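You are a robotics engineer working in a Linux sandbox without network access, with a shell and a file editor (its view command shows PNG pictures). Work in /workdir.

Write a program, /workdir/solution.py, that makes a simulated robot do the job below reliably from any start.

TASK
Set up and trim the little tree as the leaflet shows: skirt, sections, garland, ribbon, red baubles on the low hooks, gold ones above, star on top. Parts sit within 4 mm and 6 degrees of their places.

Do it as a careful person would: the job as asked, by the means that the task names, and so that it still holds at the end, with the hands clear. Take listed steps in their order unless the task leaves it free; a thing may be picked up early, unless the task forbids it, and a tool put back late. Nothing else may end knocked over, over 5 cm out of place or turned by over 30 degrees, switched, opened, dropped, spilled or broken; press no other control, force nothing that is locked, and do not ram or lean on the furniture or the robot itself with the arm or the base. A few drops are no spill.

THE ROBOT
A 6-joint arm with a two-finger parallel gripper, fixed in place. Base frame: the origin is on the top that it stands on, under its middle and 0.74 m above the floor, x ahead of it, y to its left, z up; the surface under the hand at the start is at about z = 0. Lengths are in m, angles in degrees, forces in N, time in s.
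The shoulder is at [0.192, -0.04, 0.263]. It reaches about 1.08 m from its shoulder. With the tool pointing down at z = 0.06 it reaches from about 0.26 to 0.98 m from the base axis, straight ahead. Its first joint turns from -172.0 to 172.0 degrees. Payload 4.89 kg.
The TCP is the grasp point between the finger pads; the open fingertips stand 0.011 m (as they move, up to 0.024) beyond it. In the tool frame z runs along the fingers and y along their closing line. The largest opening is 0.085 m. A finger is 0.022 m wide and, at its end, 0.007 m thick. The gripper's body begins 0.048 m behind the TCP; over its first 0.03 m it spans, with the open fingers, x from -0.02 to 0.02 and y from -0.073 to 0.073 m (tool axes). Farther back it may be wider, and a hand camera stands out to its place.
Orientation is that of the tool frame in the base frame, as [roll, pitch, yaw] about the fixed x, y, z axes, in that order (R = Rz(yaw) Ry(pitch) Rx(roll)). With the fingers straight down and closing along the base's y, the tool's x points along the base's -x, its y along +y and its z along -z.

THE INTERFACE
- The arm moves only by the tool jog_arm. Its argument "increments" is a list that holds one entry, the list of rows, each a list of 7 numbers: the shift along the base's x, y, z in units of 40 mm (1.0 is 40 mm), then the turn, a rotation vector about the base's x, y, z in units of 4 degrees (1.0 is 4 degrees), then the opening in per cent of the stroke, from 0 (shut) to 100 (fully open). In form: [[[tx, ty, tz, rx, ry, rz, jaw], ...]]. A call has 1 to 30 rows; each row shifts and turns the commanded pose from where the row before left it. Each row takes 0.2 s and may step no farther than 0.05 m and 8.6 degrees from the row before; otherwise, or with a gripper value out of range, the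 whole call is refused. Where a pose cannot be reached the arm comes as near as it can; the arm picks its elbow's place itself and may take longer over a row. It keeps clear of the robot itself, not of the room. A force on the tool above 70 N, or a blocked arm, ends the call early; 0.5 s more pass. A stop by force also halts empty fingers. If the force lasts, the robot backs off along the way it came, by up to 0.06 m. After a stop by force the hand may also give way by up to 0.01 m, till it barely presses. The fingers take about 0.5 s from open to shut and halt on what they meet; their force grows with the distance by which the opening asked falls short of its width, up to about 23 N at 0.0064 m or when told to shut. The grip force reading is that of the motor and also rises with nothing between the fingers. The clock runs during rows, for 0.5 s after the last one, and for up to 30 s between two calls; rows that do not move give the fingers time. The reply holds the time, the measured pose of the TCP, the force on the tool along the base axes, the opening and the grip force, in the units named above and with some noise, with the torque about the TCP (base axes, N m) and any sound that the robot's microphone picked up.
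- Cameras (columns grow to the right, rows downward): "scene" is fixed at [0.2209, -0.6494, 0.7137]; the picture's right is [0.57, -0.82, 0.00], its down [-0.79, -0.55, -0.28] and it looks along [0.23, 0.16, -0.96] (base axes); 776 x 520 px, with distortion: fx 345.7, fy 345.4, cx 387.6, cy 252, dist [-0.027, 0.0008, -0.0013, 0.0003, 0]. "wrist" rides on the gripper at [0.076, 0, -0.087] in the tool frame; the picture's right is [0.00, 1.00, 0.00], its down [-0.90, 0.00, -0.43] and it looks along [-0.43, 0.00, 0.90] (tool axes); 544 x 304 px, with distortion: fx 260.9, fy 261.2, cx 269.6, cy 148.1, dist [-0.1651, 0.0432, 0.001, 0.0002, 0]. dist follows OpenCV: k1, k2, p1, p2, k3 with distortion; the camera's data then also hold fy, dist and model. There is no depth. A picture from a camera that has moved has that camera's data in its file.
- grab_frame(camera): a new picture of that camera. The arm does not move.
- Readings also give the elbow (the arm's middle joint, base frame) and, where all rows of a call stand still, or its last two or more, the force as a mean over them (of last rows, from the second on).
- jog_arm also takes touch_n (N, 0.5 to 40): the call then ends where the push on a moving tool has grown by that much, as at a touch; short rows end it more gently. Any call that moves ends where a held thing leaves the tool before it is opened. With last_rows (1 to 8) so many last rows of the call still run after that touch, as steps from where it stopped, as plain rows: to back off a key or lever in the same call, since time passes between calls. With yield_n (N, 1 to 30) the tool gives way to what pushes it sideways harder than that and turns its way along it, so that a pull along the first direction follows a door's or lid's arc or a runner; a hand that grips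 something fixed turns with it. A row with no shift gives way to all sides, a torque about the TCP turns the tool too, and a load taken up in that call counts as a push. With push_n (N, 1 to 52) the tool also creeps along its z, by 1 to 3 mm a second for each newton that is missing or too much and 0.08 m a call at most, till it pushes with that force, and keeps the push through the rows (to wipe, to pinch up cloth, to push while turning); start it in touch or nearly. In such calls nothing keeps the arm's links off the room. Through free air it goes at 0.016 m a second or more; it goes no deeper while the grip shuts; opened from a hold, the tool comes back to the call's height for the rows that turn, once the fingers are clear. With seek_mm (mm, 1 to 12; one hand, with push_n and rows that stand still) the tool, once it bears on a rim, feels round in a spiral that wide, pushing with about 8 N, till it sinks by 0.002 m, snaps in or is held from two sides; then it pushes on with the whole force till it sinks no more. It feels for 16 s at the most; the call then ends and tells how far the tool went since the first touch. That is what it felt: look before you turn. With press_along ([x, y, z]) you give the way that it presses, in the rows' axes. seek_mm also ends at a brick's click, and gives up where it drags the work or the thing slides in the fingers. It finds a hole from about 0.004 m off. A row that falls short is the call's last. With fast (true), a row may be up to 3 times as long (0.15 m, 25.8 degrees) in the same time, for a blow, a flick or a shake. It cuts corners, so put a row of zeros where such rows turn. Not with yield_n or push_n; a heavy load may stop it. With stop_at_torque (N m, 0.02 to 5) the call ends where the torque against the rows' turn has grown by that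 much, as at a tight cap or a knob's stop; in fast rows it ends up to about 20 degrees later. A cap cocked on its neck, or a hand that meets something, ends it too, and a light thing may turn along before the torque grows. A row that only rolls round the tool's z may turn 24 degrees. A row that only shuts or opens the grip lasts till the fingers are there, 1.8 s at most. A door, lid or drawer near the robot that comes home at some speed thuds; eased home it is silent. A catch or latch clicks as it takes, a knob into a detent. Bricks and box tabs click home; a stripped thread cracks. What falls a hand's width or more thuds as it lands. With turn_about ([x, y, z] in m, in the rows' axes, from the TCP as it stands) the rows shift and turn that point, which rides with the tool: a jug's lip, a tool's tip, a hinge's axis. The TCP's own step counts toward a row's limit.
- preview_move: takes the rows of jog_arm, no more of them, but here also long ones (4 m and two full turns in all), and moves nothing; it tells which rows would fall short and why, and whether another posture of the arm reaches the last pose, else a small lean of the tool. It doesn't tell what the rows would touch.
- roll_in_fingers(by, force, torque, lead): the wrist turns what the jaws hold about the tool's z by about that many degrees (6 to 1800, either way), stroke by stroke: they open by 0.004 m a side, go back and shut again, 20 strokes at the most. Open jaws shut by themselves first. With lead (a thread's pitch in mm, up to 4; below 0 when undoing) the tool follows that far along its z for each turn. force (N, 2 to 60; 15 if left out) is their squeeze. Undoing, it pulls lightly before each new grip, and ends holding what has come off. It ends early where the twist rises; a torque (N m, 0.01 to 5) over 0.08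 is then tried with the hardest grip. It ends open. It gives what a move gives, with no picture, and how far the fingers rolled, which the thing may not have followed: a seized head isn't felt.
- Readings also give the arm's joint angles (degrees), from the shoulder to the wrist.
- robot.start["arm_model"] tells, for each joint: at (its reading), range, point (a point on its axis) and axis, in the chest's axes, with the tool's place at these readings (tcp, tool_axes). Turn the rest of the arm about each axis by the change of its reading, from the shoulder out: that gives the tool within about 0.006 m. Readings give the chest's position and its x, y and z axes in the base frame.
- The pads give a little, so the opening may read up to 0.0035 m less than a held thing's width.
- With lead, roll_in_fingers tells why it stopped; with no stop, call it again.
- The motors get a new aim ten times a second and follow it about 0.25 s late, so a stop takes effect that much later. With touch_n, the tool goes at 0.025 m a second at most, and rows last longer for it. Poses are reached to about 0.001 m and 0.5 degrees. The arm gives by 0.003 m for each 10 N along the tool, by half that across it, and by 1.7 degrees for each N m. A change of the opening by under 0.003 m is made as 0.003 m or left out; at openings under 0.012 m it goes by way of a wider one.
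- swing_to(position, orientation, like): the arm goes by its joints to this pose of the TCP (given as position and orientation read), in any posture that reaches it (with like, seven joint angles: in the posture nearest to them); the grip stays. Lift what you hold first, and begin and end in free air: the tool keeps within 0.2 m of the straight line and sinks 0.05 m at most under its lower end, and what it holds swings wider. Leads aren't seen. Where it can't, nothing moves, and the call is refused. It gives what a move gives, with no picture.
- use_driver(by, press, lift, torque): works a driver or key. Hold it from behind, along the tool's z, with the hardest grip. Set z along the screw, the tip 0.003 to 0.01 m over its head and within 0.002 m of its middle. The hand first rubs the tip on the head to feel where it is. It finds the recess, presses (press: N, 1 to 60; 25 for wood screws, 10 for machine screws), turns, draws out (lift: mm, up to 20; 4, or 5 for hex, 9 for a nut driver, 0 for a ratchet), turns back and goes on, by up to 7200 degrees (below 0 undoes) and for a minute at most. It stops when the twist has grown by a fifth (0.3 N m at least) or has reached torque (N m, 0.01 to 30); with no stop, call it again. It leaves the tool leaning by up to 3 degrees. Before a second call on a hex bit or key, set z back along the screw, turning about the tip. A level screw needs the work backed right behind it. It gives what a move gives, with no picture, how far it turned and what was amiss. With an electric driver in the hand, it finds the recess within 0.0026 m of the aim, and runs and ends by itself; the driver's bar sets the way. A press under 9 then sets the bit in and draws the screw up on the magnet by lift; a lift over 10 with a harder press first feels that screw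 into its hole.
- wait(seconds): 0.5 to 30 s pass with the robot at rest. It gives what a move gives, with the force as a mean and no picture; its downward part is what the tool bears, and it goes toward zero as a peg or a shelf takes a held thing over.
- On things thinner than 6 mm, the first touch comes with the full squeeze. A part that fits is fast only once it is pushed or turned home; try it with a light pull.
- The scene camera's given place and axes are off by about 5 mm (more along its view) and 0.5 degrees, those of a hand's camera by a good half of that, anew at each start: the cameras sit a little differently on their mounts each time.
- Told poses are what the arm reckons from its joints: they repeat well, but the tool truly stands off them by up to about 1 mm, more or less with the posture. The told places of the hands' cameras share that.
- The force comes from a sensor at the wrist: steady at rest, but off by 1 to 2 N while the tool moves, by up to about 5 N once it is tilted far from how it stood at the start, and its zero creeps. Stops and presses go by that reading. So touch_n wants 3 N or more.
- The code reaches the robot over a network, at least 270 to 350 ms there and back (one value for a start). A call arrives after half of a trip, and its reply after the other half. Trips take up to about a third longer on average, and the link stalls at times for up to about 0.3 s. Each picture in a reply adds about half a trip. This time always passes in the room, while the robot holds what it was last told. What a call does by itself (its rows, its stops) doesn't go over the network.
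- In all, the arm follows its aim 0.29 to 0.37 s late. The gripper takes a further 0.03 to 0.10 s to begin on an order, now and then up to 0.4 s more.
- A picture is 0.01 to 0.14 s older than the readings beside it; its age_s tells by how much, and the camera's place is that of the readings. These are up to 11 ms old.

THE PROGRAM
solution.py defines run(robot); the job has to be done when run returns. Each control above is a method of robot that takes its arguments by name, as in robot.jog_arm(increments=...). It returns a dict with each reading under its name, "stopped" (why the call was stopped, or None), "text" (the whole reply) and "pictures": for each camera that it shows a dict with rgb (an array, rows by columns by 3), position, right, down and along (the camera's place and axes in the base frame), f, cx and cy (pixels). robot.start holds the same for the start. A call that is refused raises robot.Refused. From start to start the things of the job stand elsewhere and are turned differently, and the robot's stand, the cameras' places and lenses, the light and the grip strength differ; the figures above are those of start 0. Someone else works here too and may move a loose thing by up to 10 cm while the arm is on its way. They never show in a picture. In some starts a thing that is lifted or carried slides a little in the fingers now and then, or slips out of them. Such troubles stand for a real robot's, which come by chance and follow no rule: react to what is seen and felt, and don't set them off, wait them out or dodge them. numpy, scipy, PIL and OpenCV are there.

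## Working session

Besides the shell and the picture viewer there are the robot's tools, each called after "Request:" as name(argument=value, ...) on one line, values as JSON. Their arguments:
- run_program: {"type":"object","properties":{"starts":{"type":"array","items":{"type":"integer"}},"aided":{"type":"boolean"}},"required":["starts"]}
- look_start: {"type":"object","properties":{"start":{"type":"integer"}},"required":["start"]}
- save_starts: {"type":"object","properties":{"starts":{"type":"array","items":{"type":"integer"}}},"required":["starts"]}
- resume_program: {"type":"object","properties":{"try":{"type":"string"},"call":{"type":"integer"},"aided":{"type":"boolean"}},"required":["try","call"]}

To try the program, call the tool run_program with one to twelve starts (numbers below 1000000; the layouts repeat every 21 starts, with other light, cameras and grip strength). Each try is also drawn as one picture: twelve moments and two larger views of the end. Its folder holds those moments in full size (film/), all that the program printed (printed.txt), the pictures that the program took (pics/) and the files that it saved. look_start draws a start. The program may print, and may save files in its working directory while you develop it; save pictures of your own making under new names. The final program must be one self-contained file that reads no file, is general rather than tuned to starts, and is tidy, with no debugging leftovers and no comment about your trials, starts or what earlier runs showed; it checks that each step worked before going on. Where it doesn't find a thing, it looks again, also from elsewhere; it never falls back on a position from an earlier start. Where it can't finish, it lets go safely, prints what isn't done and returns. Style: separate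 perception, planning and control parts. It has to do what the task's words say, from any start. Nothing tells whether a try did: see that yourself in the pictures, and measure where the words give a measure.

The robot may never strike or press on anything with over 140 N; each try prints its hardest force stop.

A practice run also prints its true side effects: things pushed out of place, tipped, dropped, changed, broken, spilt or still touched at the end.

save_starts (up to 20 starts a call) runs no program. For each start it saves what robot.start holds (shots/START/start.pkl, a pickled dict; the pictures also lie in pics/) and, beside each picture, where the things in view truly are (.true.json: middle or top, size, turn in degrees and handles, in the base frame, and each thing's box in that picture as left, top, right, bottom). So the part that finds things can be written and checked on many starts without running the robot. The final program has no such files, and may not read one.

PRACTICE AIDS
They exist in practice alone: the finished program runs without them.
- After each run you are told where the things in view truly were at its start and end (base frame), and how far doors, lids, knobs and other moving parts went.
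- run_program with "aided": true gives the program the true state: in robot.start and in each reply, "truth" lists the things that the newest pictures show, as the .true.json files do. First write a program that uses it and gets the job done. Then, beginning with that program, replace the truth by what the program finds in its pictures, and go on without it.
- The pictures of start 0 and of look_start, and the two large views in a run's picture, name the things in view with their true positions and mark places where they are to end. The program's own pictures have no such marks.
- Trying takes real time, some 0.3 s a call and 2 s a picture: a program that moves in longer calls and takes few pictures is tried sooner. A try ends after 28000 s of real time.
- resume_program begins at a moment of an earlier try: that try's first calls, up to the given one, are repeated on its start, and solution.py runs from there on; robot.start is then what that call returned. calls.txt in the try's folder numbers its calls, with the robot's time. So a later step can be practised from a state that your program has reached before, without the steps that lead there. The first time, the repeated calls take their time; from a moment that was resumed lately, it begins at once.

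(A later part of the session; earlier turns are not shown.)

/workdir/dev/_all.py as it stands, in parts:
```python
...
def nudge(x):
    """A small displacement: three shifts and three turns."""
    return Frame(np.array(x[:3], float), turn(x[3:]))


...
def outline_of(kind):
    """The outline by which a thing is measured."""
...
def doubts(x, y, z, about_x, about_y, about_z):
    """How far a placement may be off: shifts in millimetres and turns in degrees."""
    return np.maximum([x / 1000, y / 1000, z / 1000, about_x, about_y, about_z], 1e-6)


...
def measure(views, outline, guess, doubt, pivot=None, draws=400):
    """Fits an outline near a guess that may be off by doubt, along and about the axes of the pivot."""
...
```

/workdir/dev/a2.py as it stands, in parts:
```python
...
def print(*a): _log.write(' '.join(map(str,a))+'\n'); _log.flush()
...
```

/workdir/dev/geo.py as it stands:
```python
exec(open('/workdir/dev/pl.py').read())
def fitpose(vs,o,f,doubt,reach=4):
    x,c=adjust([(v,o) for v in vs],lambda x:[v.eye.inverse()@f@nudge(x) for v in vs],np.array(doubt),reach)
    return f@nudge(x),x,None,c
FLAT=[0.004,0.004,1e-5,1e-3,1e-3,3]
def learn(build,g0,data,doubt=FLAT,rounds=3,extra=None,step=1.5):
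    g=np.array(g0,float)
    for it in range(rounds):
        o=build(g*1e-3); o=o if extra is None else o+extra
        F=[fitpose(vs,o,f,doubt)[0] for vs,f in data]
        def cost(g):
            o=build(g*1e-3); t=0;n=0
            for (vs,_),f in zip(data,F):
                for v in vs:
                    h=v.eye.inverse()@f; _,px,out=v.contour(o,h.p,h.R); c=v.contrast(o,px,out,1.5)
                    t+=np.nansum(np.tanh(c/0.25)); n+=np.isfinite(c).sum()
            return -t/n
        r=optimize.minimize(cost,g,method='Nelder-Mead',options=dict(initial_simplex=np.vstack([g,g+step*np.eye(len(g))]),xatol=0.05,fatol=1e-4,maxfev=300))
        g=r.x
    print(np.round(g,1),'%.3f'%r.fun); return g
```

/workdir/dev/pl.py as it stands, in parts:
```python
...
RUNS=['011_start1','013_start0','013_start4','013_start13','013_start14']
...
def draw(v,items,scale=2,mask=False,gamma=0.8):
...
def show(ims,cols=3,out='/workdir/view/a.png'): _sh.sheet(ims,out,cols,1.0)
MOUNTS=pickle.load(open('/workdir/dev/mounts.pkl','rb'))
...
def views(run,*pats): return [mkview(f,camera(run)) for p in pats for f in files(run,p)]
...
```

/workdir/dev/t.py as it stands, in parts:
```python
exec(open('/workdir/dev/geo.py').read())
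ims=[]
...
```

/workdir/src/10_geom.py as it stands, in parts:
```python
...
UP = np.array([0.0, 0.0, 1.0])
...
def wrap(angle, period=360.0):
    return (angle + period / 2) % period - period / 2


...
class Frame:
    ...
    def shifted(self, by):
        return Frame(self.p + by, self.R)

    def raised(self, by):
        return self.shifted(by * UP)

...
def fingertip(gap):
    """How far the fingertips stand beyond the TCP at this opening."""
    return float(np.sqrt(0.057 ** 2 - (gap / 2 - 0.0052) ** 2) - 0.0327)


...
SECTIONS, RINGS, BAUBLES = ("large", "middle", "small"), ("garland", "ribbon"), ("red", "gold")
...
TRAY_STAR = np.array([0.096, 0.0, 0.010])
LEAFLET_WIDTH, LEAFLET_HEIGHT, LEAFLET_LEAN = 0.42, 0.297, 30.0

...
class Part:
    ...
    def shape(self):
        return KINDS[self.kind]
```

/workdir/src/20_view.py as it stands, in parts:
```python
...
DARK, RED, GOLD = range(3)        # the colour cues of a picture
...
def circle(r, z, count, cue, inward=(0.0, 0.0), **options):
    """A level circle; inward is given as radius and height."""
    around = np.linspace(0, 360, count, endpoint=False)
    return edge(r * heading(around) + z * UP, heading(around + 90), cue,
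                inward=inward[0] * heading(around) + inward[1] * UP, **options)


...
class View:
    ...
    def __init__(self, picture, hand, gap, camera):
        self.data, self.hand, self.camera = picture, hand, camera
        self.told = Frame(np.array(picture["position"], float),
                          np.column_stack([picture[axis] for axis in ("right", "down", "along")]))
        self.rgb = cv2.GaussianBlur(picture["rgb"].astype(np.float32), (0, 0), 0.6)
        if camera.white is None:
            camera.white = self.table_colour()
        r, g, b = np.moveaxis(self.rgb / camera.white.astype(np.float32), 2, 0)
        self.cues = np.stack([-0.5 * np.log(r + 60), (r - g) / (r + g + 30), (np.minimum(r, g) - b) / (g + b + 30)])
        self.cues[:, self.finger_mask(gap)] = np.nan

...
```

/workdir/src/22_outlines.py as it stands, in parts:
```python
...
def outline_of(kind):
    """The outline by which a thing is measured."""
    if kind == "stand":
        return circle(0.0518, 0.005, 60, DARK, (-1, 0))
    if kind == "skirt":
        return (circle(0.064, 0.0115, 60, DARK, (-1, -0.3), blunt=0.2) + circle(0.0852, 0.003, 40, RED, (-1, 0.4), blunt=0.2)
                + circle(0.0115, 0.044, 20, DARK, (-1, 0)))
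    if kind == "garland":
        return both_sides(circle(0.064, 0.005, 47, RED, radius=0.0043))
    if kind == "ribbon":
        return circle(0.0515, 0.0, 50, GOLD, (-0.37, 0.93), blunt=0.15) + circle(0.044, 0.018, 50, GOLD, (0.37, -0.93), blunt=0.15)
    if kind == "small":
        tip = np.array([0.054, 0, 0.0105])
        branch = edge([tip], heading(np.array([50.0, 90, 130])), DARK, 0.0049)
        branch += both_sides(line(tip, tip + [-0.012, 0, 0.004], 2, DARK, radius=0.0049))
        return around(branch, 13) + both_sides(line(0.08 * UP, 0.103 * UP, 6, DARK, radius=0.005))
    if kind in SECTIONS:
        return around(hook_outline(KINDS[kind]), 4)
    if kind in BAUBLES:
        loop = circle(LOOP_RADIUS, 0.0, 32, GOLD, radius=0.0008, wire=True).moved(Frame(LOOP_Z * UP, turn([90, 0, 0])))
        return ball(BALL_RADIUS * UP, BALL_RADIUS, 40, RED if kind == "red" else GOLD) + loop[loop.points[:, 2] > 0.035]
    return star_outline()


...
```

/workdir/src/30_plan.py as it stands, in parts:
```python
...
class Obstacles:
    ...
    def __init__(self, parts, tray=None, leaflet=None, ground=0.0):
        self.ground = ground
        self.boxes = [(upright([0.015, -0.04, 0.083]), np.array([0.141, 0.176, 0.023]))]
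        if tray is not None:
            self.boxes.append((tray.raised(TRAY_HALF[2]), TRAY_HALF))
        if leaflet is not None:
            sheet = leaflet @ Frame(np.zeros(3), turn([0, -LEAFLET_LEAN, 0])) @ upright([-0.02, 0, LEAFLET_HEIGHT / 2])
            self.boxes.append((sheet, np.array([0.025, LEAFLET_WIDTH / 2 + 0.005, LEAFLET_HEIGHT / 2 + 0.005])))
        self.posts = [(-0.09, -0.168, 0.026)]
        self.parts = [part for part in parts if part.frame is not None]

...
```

View /workdir/view/a.png

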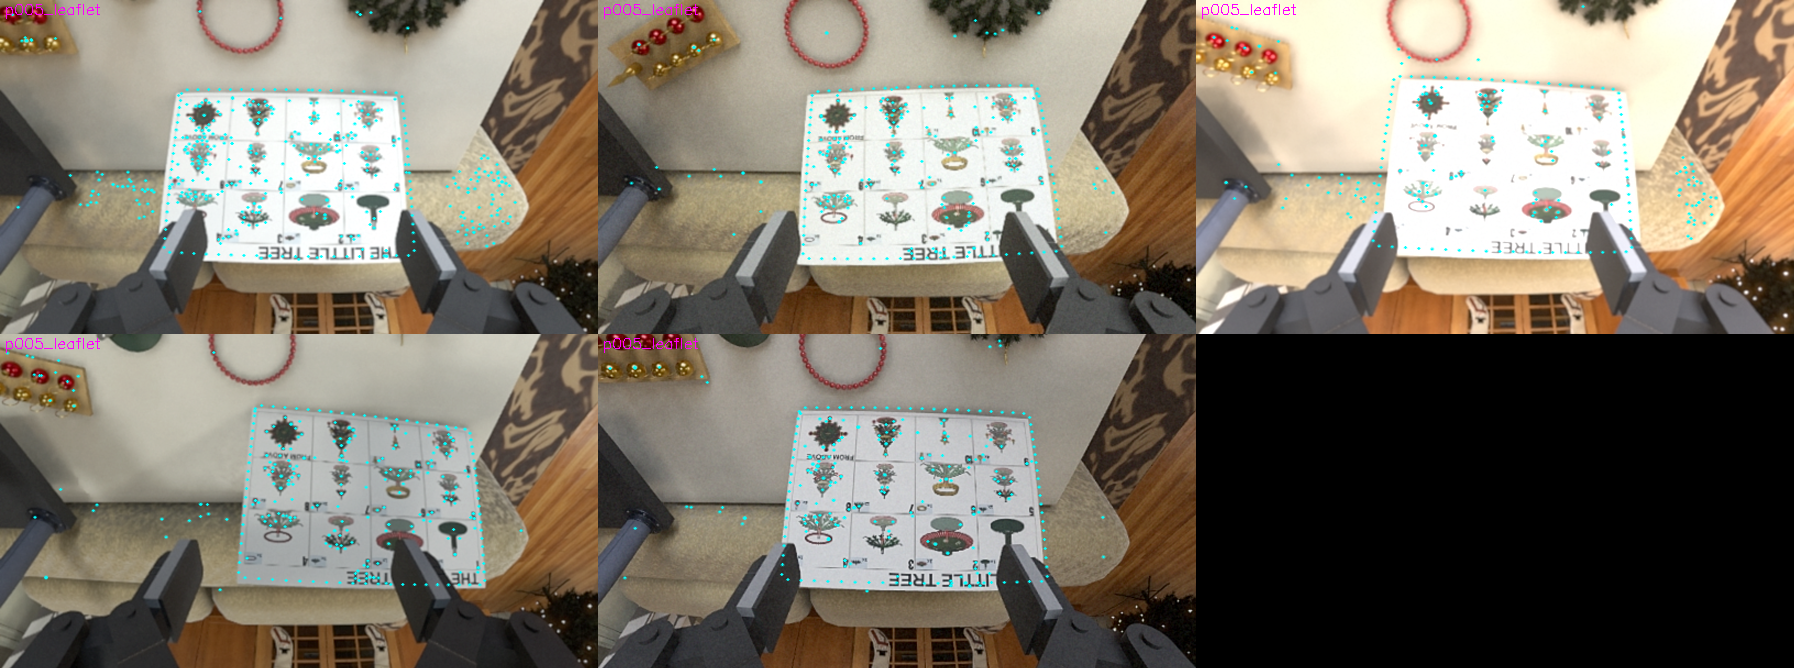

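```bash
cd /workdir && sed -i 's/LEAFLET_LEAN = 0.42, 0.297, 30.0/LEAFLET_LEAN = 0.42, 0.31, 30.0/' src/10_geom.py && sed -i 's|np.array(\[0.025, LEAFLET_WIDTH / 2 + 0.005, LEAFLET_HEIGHT / 2 + 0.005\])|np.array([0.025, LEAFLET_WIDTH / 2 + 0.015, LEAFLET_HEIGHT / 2 + 0.003])|' src/30_plan.py && cat > dev/t_meas.py <<'EOF'
exec(open('/workdir/dev/geo.py').read())
import re
ZC={'large':0.0465,'middle':0.0435,'small':0.0495,'garland':0.005,'red':0.028,'gold':0.028,'skirt':0.022,'ribbon':0.009,'star':0.039}
kinds=sys.argv[1].split(','); phases=sys.argv[2].split(',')
ims=[]
for kind in kinds:
  for ph in phases:
    rows=[]
    for run in RUNS:
        for v in views(run,f'_{kind}*_{ph}'):
            nm=v.name.split('_')[1]; p=v.parts[nm]
            if ph in ('held','over','low'):
                guess=v.hand@v.held; fx=measure([v],outline_of(kind),guess,doubts(2.5,1,2.5,3,6,4),v.hand.shifted(v.hand.R[:,2]*(fingertip(v.gap)-0.006)))
            elif ph in ('far','pre'):
                guess=p.frame@nudge([0.002,-0.001,0,0,0,1.5]); fx=measure([v],outline_of(kind),guess,doubts(3,3,0,0,0,3*bool(p.shape.period)))
            else:
                guess=p.frame; fx=measure([v],outline_of(kind),guess,doubts(3,3,1,4,4,3*bool(p.shape.period)) if kind in RINGS else doubts(1.5,1.5,1,5,5,5) if kind in BAUBLES else doubts(1.5,1.5,1,1,1,3*bool(p.shape.period)),guess.raised(0.054) if kind in BAUBLES else None)
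            c=fx.frame(ZC[kind]*UP)
            T=sorted([t for t in v.truth if kind in t['name'].split()],key=lambda t:np.linalg.norm(t['centre']-c))
            if not T or np.linalg.norm(T[0]['centre']-c)>0.03: rows.append(f'unseen {fx.share:.2f}/{fx.sought:.0f}'); continue
            t=T[0]; e=(c-t['centre']-MOUNTS[run][1])*1000
            rows.append('%.0f %.0f %.0f y%.0f t%.0f/%.0f %.2f/%.0f'%(*e,wrap(fx.frame.yaw-t['yaw'],p.shape.period or 1e-9),fx.frame.tilt,t['tilt'],fx.share,fx.sought))
            if np.linalg.norm(e)>2.7 or fx.share<0.25: ims.append(draw(v,[(outline_of(kind),fx.frame)],1.1))
    print(kind,ph,' | '.join(rows).replace('-0 ','0 '))
if ims: show(ims[:12])
EOF
python3 dev/t_meas.py skirt,large,garland,middle,ribbon,small,star far,pre,held,over,done,check
```

```text
skirt far 0 -1 0 y0 t0/0 0.91/120 | -1 0 0 y0 t0/0 0.91/120 | -1 0 0 y0 t0/0 0.93/120 | 0 1 0 y0 t0/0 0.94/120 | 0 1 0 y0 t0/0 0.94/120
skirt pre 0 -1 0 y0 t0/0 0.86/117 | -1 0 0 y0 t0/0 0.87/113 | 0 -1 0 y0 t0/0 0.89/116 | -1 1 0 y0 t0/0 0.89/115 | 1 0 0 y0 t0/0 0.90/113
skirt held -1 -2 0 y0 t0/0 0.80/95 | -1 0 0 y0 t0/0 0.81/93 | 0 -1 0 y0 t0/0 0.80/97 | -1 0 1 y0 t1/0 0.82/94 | 0 0 0 y0 t0/0 0.89/92
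skirt over -1 -2 0 y0 t0/0 0.76/96 | -1 0 0 y0 t1/0 0.81/93 | 0 0 0 y0 t1/0 0.77/97 | -1 1 0 y0 t1/0 0.79/95 | 0 0 0 y0 t0/0 0.87/92
skirt done -1 -1 -1 y0 t0/0 0.73/112 | -1 0 0 y0 t0/0 0.76/110 | 0 0 -1 y0 t0/0 0.71/113 | -1 1 0 y0 t1/0 0.74/112 | 0 0 0 y0 t0/0 0.78/110
skirt check -1 -1 -1 y0 t0/0 0.76/120 | -1 0 -1 y0 t0/0 0.75/120 | 0 0 -1 y0 t0/0 0.73/120 | 0 1 -1 y0 t1/0 0.78/120 | 1 0 0 y0 t0/0 0.82/120
large far -2 0 0 y0 t0/0 0.90/36 | -1 1 0 y0 t0/0 1.00/36 | -1 0 0 y0 t0/0 0.99/36 | -1 1 0 y0 t0/0 1.00/36 | -1 2 0 y0 t0/0 1.00/36 | 0 0 0 y0 t0/0 0.99/37
large pre -2 1 0 y0 t0/0 0.96/36 | -1 0 0 y0 t0/0 1.00/36 | -2 0 0 y0 t0/0 1.00/36 | -1 1 0 y0 t0/0 0.83/36 | -1 1 0 y0 t0/0 0.81/36 | 0 0 0 y0 t0/0 1.00/31
large held 0 0 1 y0 t2/0 1.00/24 | -1 0 2 y0 t3/0 1.00/24 | 0 0 2 y0 t3/0 1.00/24 | -1 2 1 y0 t0/0 0.67/36 | -2 2 2 y0 t1/0 0.67/36 | -1 1 2 y-1 t0/0 1.00/27
large over 0 0 1 y0 t2/0 0.88/24 | 0 0 2 y0 t3/0 0.80/24 | -1 7 2 y5 t7/0 0.53/36 | -1 2 3 y0 t1/0 0.67/36 | -1 -1 3 y1 t2/1 0.91/26
large done -1 0 0 y0 t0/0 0.98/29 | 0 1 0 y0 t0/0 1.00/36 | 0 2 0 y0 t0/0 0.75/36 | -1 2 1 y0 t0/0 0.83/36 | 1 1 0 y0 t0/0 0.97/29
large check -1 0 0 y0 t0/0 0.95/38 | -1 1 0 y0 t0/0 0.95/39 | 0 2 1 y0 t0/0 0.99/40 | -1 2 1 y0 t0/0 1.00/39 | 0 1 0 y0 t0/0 1.00/24
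garland far -1 -1 0 y0 t0/0 0.77/86 | 1 0 0 y0 t0/0 0.78/85 | 0 0 0 y0 t0/0 0.83/87 | -1 1 0 y0 t0/0 0.78/85 | 1 -1 0 y0 t0/0 0.69/87
garland pre -1 -1 0 y0 t0/0 0.54/74 | 1 0 0 y0 t0/0 0.61/75 | 0 0 0 y0 t0/0 0.67/76 | -1 1 0 y0 t0/0 0.55/74 | 1 -1 0 y0 t0/0 0.47/76
garland held -1 0 0 y0 t1/0 0.47/62 | 0 1 0 y0 t1/0 0.46/61 | -1 0 0 y0 t1/0 0.54/60 | -1 1 2 y0 t0/0 0.58/59 | 0 0 -1 y0 t1/0 0.38/63
garland over -1 0 -1 y0 t1/0 0.61/62 | 0 1 0 y0 t1/1 0.58/61 | -1 1 0 y0 t2/1 0.45/60 | -1 0 2 y0 t0/1 0.54/61 | -1 1 -1 y0 t1/0 0.50/61
garland done 0 -1 0 y0 t1/1 0.63/76 | 1 0 0 y0 t2/1 0.67/75 | 0 -1 -1 y0 t2/1 0.68/74 | 0 0 0 y0 t3/1 0.63/73 | 1 0 0 y0 t2/1 0.66/78
garland check 0 -1 0 y0 t1/1 0.76/89 | 1 1 0 y0 t1/1 0.82/89 | 0 0 0 y0 t1/1 0.80/88 | 0 0 0 y0 t2/1 0.80/87 | 1 0 0 y0 t0/1 0.79/90
middle far 0 -1 0 y0 t0/0 0.98/41 | 1 -1 0 y0 t0/0 1.00/42 | 0 0 0 y0 t0/0 1.00/45 | 0 1 0 y0 t0/0 1.00/40 | 1 1 0 y0 t0/0 1.00/44 | 0 0 0 y0 t0/0 0.98/45
middle pre 0 -1 0 y0 t0/0 0.98/36 | 0 -1 0 y0 t0/0 0.94/35 | 0 1 0 y0 t0/0 0.98/43 | -1 1 0 y0 t0/0 1.00/36 | 1 0 0 y0 t0/0 0.99/42 | 0 0 0 y0 t0/0 1.00/41
middle held 1 -1 2 y1 t1/0 1.00/36 | 1 -1 2 y0 t0/0 1.00/32 | 0 1 2 y0 t1/0 0.79/40 | 1 1 2 y0 t0/0 1.00/34 | 0 0 1 y0 t2/0 1.00/27 | 0 1 2 y0 t1/0 1.00/28
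middle over 1 0 2 y0 t1/0 0.99/36 | 1 -1 2 y0 t1/0 0.95/32 | 1 1 1 y-1 t1/0 0.48/41 | 0 1 2 y0 t1/1 1.00/33 | 0 0 1 y0 t1/0 0.90/28
middle done 0 -1 0 y0 t0/0 0.89/36 | 1 -2 0 y0 t1/0 0.70/35 | -1 1 1 y0 t1/0 0.86/43 | -1 1 0 y0 t0/0 0.89/36 | 0 1 0 y0 t0/0 0.91/41
middle check 0 -1 0 y0 t0/0 0.98/36 | 1 1 0 y0 t0/0 0.73/37 | -2 1 0 y1 t1/0 0.93/48 | 0 2 0 y0 t0/0 0.94/36 | 0 1 0 y0 t0/0 0.94/48
ribbon far 0 -1 0 y0 t0/0 0.88/92 | -1 -1 0 y0 t0/0 0.88/92 | 0 0 0 y0 t0/0 0.83/92 | 0 2 0 y0 t0/0 0.77/48 | 0 -1 0 y0 t0/0 0.90/92
ribbon pre 0 -2 0 y0 t0/0 0.80/86 | -1 -1 0 y0 t0/0 0.82/87 | 0 0 0 y0 t0/0 0.69/86 | 0 2 0 y0 t0/0 0.69/29 | 0 -1 0 y0 t0/0 0.86/87
ribbon held 1 -3 1 y0 t23/23 0.70/49 | 0 -1 1 y0 t22/22 0.72/50 | 1 -1 1 y0 t23/23 0.66/50 | -6 5 -2 y0 t22/24 0.00/0 | 0 -1 0 y0 t22/22 0.76/48
ribbon over -2 -1 0 y0 t2/2 0.53/47 | -2 -1 1 y0 t1/1 0.60/48 | -2 0 1 y0 t2/1 0.50/48 | 5 0 -2 y0 t0/2 0.00/0 | -1 -1 0 y0 t4/4 0.54/48
ribbon done 1 3 -2 y0 t3/3 0.52/84 | 0 3 -1 y0 t4/4 0.52/78 | 1 3 -1 y0 t4/3 0.60/84 | -3 -1 -1 y0 t9/4 0.88/35 | -2 -2 1 y0 t2/3 0.64/81
ribbon check 2 -3 -1 y0 t5/3 0.53/71 | 2 -1 0 y0 t7/4 0.54/66 | 2 -2 -1 y0 t6/3 0.58/66 | -2 3 -1 y0 t6/4 0.57/81 | 2 -2 0 y0 t6/3 0.62/70
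small far 0 1 0 y0 t0/0 0.42/103 | -1 2 0 y-1 t0/0 0.39/103 | -1 2 0 y0 t0/0 0.46/103 | 1 2 0 y0 t0/0 0.48/103 | 2 0 0 y0 t0/0 0.46/103
small pre -1 1 0 y0 t0/0 0.28/103 | 1 3 0 y1 t0/0 0.30/103 | -1 3 0 y0 t0/0 0.31/103 | 1 1 0 y0 t0/0 0.34/103 | 1 1 0 y0 t0/0 0.39/103
small held 1 -1 -1 y1 t1/0 0.41/71 | 0 -1 0 y-2 t3/0 0.41/75 | -1 0 0 y-1 t2/0 0.36/71 | -2 2 -2 y-1 t1/0 0.36/74 | 0 0 -3 y0 t1/0 0.44/72
small over 0 2 5 y3 t3/1 0.27/74 | 0 -1 0 y0 t1/0 0.34/72 | 0 0 -1 y1 t1/1 0.25/68 | -1 1 -1 y0 t1/0 0.29/74 | -1 -1 1 y1 t1/0 0.32/74
small done 0 0 -1 y1 t1/0 0.36/103 | 0 0 0 y1 t0/0 0.32/103 | -1 0 0 y1 t1/0 0.26/103 | -2 1 0 y1 t0/0 0.24/103 | 0 -1 0 y1 t0/0 0.27/103
small check 1 1 -1 y2 t1/0 0.32/103 | 0 2 -1 y1 t1/0 0.36/103 | -1 1 -1 y1 t1/0 0.37/103 | -1 0 -1 y1 t1/0 0.31/103 | -1 -1 0 y-4 t1/0 0.30/103
star far 0 -1 0 y0 t0/0 0.41/42 | 0 0 0 y1 t0/0 0.69/42 | 0 0 0 y2 t0/0 0.69/50
star pre 0 8 0 y5 t0/0 0.33/46 | 0 -1 0 y3 t0/0 0.50/46 | 1 0 0 y0 t0/0 0.69/50
star held 1 0 1 y0 t1/1 0.45/24 | 2 -3 2 y-7 t5/0 0.45/32 | 0 0 -2 y1 t2/0 0.67/31
star over 0 0 0 y-2 t1/0 0.26/30 | 3 -2 1 y-6 t3/1 0.49/34
star done 1 1 2 y-2 t0/0 0.33/46 | -1 1 1 y-1 t2/0 0.53/46
star check 
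```

View /workdir/view/a.png

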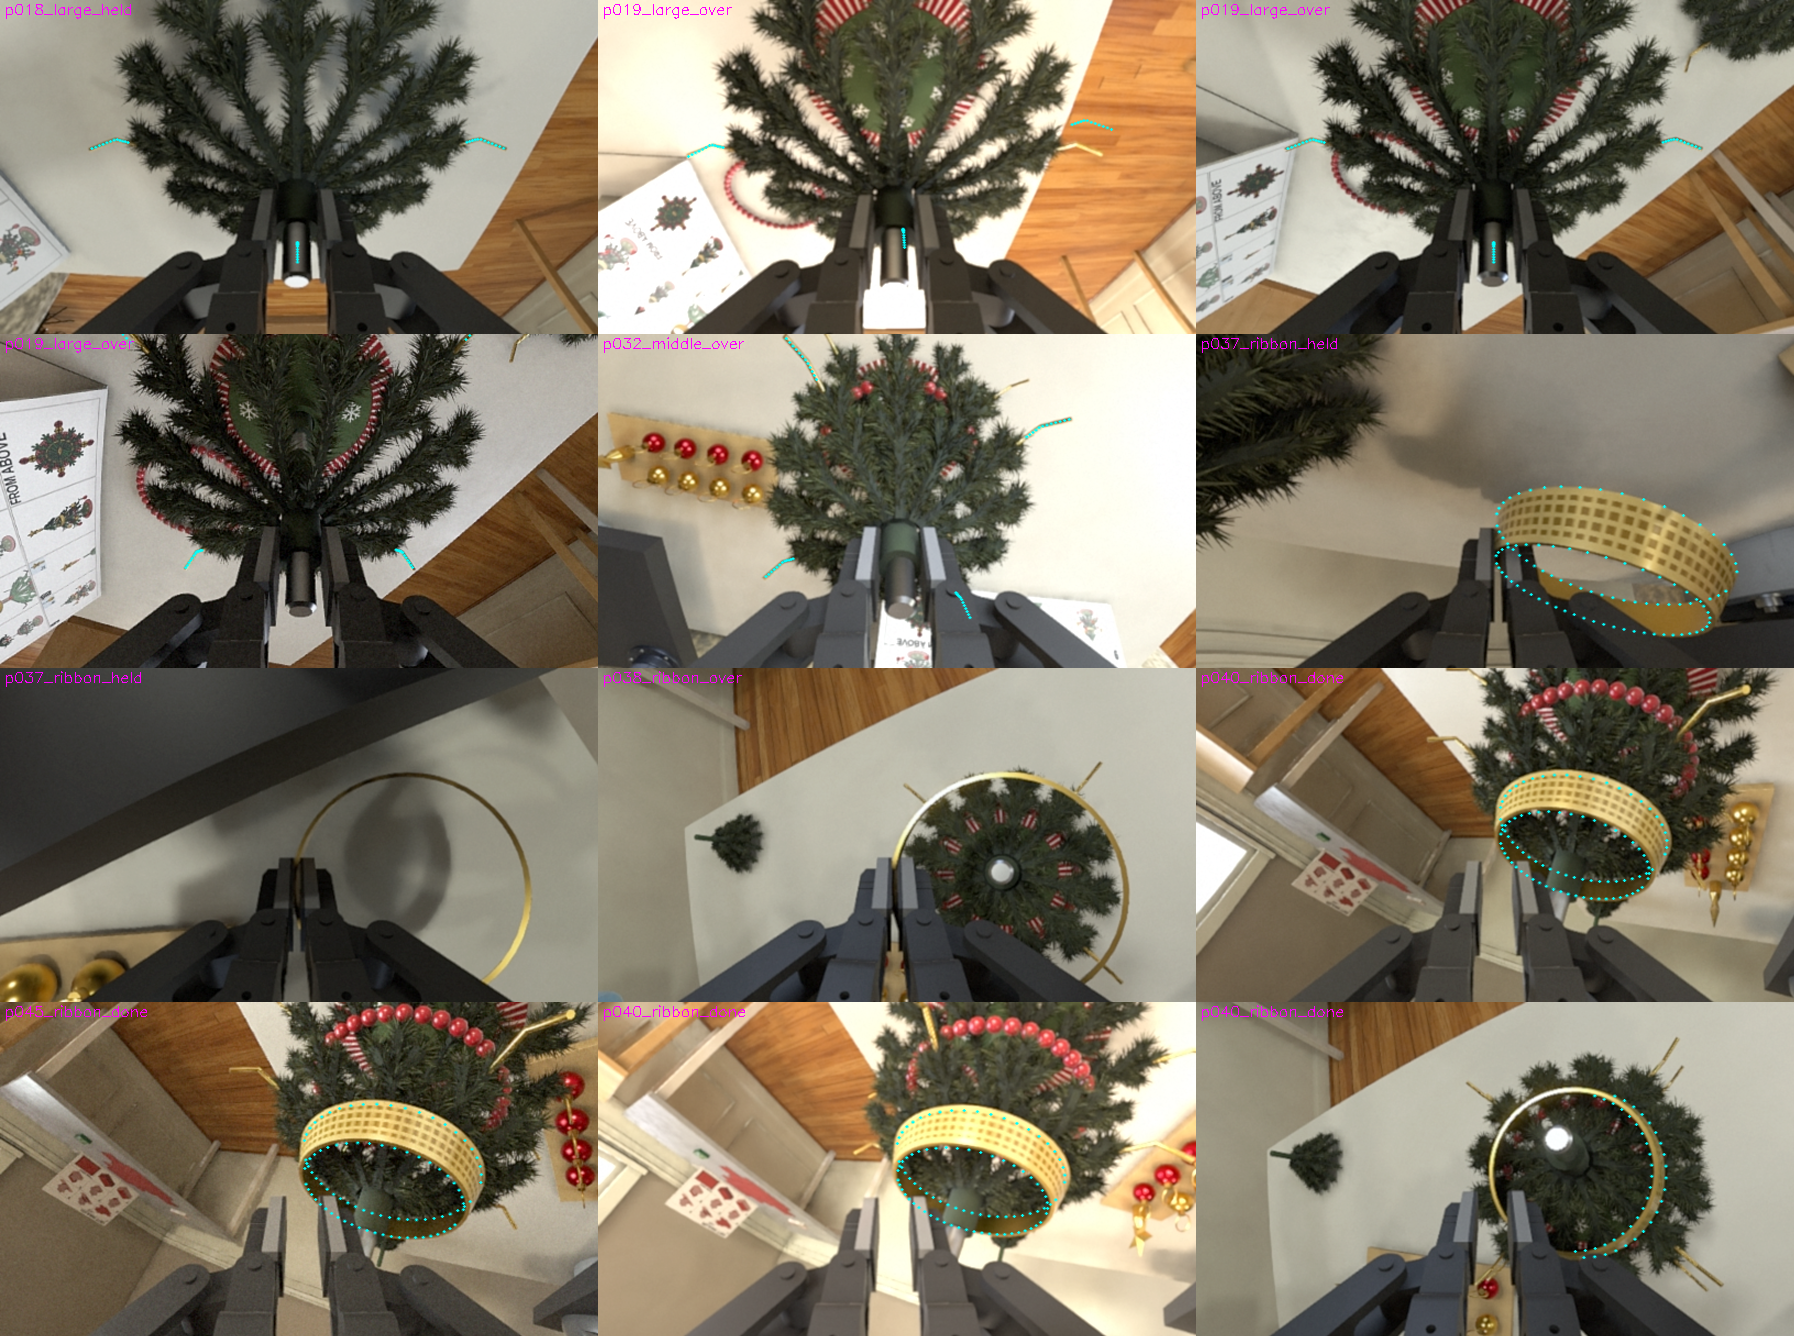

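```bash
cd /workdir && python3 - <<'EOF'
s=open('/workdir/src/20_view.py').read()
s=s.replace('''        self.cues = np.stack([-0.5 * np.log(r + 60), (r - g) / (r + g + 30), (np.minimum(r, g) - b) / (g + b + 30)])
''','''        gold = 1.3 * (np.minimum(r, g) - b - 0.55 * np.maximum(r - g, 0)) / (g + b + 30)
        self.cues = np.stack([-0.5 * np.log(r + 60), (r - g) / (r + g + 30), np.maximum(gold, -0.05)])
''')
open('/workdir/src/20_view.py','w').write(s)
s=open('/workdir/src/22_outlines.py').read()
s=s.replace('''        return circle(0.0515, 0.0, 50, GOLD, (-0.37, 0.93), blunt=0.15) + circle(0.044, 0.018, 50, GOLD, (0.37, -0.93), blunt=0.15)
''','''        return (circle(0.0507, 0.0003, 50, GOLD, (-0.37, 0.93), radius=0.0009)
                + circle(0.0441, 0.0174, 50, GOLD, (0.37, -0.93), radius=0.0009))
''')
open('/workdir/src/22_outlines.py','w').write(s)
EOF
cat > dev/t.py <<'EOF'
exec(open('/workdir/dev/geo.py').read())
ims=[]
for r,pat in ((2,'large_over'),(0,'095'),(0,'star_over'),(0,'073'),(0,'050'),(2,'ribbon_check'),(2,'gold?_over'),(1,'gold?_pre'),(1,'red?_over')):
    v=views(RUNS[r],pat)[0]; c=np.nan_to_num(v.cues[2]); ims.append(draw(v,[],0.85))
    ims.append(cv2.resize(cv2.cvtColor(np.clip((c+0.1)/0.8*255,0,255).astype(np.uint8),cv2.COLOR_GRAY2BGR),None,fx=.85,fy=.85))
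show(ims,4,'/workdir/view/b.png')
EOF
python3 dev/t.py; python3 dev/t_meas.py large,ribbon,star pre,held,over; python3 dev/t_meas.py red,gold pre,held,over,done
```

```text
large pre -2 1 0 y0 t0/0 0.97/36 | -1 1 0 y0 t0/0 1.00/36 | -2 0 0 y0 t0/0 1.00/36 | -1 1 0 y0 t0/0 0.80/36 | -1 1 0 y0 t0/0 0.81/36 | 0 0 0 y0 t0/0 1.00/31
large held 1 0 1 y0 t2/0 1.00/24 | 0 0 2 y0 t3/0 1.00/24 | -1 0 2 y0 t3/0 1.00/24 | -1 2 1 y0 t0/0 0.67/36 | -2 2 2 y0 t1/0 0.67/36 | -1 1 2 y-1 t0/0 1.00/27
large over 0 0 1 y0 t2/0 0.88/24 | 1 0 2 y0 t3/0 0.98/24 | -1 7 3 y5 t7/0 0.60/36 | -1 2 2 y0 t1/0 0.67/36 | -1 -1 3 y1 t2/1 0.91/26
ribbon pre 0 -2 0 y0 t0/0 0.57/93 | -1 -1 0 y0 t0/0 0.73/94 | 0 -1 0 y0 t0/0 0.62/93 | 0 3 0 y0 t0/0 0.41/77 | 0 -1 0 y0 t0/0 0.83/94
ribbon held 1 -3 1 y0 t24/23 0.69/52 | 0 -1 1 y0 t22/22 0.70/52 | 1 -1 1 y0 t23/23 0.66/53 | -1 1 4 y0 t21/24 1.00/56 | 0 -1 0 y0 t23/22 0.80/52
ribbon over -2 -1 0 y0 t2/2 0.53/51 | -2 -2 1 y0 t1/1 0.55/51 | -2 0 1 y0 t2/1 0.57/51 | -4 -1 2 y0 t2/2 0.55/55 | -1 -1 1 y0 t5/4 0.60/50
star pre 0 -1 0 y0 t0/0 0.36/42 | 0 -2 0 y3 t0/0 0.46/46 | 0 0 0 y3 t0/0 0.74/50
star held 1 0 1 y0 t1/1 0.45/24 | 3 -2 2 y-7 t6/0 0.50/32 | 0 0 -2 y1 t1/0 0.59/32
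star over 0 0 0 y-2 t2/0 0.32/26 | 5 -4 4 y-3 t12/1 0.65/28
red pre 0 -1 0 y2 t0/0 0.77/65 | 0 -1 0 y0 t0/0 0.71/65 | 0 0 0 y1 t0/0 0.87/65 | 1 0 0 y1 t0/0 0.86/65 | -1 0 0 y0 t0/0 0.66/65 | 0 -1 0 y1 t0/2 0.63/65 | 0 0 0 y3 t0/2 0.66/65 | 1 1 0 y1 t0/2 0.60/65 | 1 0 0 y0 t0/0 0.92/65 | 1 0 0 y2 t0/0 0.78/65 | 0 -1 0 y2 t0/0 0.76/65 | 0 -1 0 y1 t0/0 0.83/65 | 1 0 0 y2 t0/0 0.85/65 | 1 0 0 y2 t0/0 0.65/65
red held 2 0 -1 y-2 t3/5 0.61/44 | 1 0 0 y2 t4/4 0.55/46 | 0 -1 0 y0 t3/3 0.92/52 | -1 -1 0 y-1 t4/4 0.90/50 | 0 1 0 y-1 t8/9 0.80/41 | 0 1 0 y-1 t5/6 0.86/44 | 0 0 0 y-1 t3/3 0.91/47 | 0 0 0 y0 t2/2 0.92/48 | 1 0 -3 y1 t1/0 0.80/41 | -1 0 0 y-1 t8/7 0.75/45 | 0 0 0 y0 t3/3 0.86/49 | -1 0 1 y-1 t8/7 0.78/46 | 1 -1 -1 y0 t4/6 0.68/45 | 0 1 0 y0 t4/4 0.85/47
red over 0 1 0 y0 t9/5 0.74/43 | 0 0 0 y1 t4/4 0.72/44 | -1 -1 0 y-1 t5/4 0.65/50 | -2 0 -1 y-1 t5/4 0.58/52 | -3 -5 -1 y-3 t10/10 0.74/41 | 1 0 0 y-1 t7/6 0.70/43 | 1 1 -1 y0 t3/2 0.67/50 | -1 0 0 y0 t2/2 0.67/50 | -2 1 -3 y0 t2/0 0.83/41 | -3 0 -1 y0 t8/8 0.59/46 | -1 1 0 y0 t2/2 0.61/45 | 1 6 -1 y-1 t8/8 0.58/43 | 1 3 -1 y-2 t5/5 0.76/42 | 2 -2 -1 y3 t4/5 0.81/44
red done 0 -1 1 y-2 t3/1 0.58/65 | 1 -1 0 y-2 t3/1 0.70/65 | 0 0 0 y-1 t5/1 0.70/65 | -1 -2 -1 y0 t2/2 0.68/65 | 0 -1 -1 y-3 t5/6 0.58/65 | 2 -1 -1 y0 t3/6 0.58/65 | -1 1 0 y1 t4/1 0.69/65 | -1 1 -1 y-3 t3/1 0.61/65 | -1 1 0 y0 t2/1 0.74/65 | 0 0 0 y-1 t4/2 0.66/65 | -2 1 0 y1 t2/2 0.73/65 | 1 0 0 y0 t4/7 0.69/65 | -1 1 0 y-1 t3/1 0.73/65 | -1 -2 0 y3 t10/1 0.44/65
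gold pre 0 -1 0 y1 t0/0 0.91/65 | 1 -1 0 y0 t0/0 0.97/65 | 1 -1 0 y0 t0/0 0.93/65 | 0 -1 0 y1 t0/0 0.94/65 | 0 0 0 y1 t0/2 0.62/65 | 1 0 0 y1 t0/1 0.86/65 | 0 0 0 y1 t0/1 0.77/65 | 0 0 0 y2 t0/1 0.85/65 | 1 0 0 y2 t0/0 0.95/65 | 1 0 0 y1 t0/0 0.95/65 | 1 -1 0 y0 t0/0 0.95/65 | 0 0 0 y2 t0/0 0.97/65
gold held -1 -1 0 y-1 t4/5 0.91/46 | -1 -1 0 y1 t3/3 0.86/50 | -1 -1 0 y0 t4/4 0.94/49 | 0 -1 0 y1 t4/4 0.91/46 | -1 0 -2 y-6 t5/4 0.59/39 | 0 -1 0 y-1 t0/1 0.94/50 | 0 0 0 y0 t3/3 0.90/45 | -1 0 0 y-1 t4/4 0.85/51 | 0 0 0 y0 t2/3 0.91/49 | 0 1 0 y-1 t3/3 0.94/51 | -2 0 -1 y0 t2/3 0.93/49 | -2 1 0 y-1 t10/10 0.91/46
gold over -2 -3 -2 y0 t5/5 0.85/47 | -1 0 -1 y3 t7/3 0.65/51 | 0 0 0 y-1 t7/4 0.69/43 | 0 -2 0 y-1 t6/4 0.64/47 | 1 0 -3 y-3 t3/4 0.66/38 | -1 -2 0 y1 t3/1 0.74/50 | 2 -2 -1 y-1 t4/3 0.64/47 | 1 1 0 y-1 t5/4 0.77/42 | -6 -1 -2 y0 t7/3 0.73/51 | 1 -3 -2 y0 t3/3 0.68/50 | 3 1 -2 y0 t5/3 0.66/44 | 0 1 0 y-1 t10/10 0.70/43
gold done 1 2 1 y-1 t4/7 0.56/65 | 0 0 -1 y1 t6/8 0.62/65 | 1 -1 -1 y-2 t7/7 0.62/65 | 1 -4 0 y0 t9/7 0.58/65 | 0 -1 0 y5 t4/7 0.58/65 | 1 3 0 y-1 t1/1 0.58/65 | 1 -1 0 y0 t3/0 0.65/65 | -1 0 0 y4 t6/1 0.55/65 | 2 0 0 y2 t5/1 0.59/65 | 1 0 1 y-3 t3/1 0.59/65 | -1 -1 1 y-6 t5/1 0.56/65 | 0 -1 -1 y3 t2/7 0.55/65
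```

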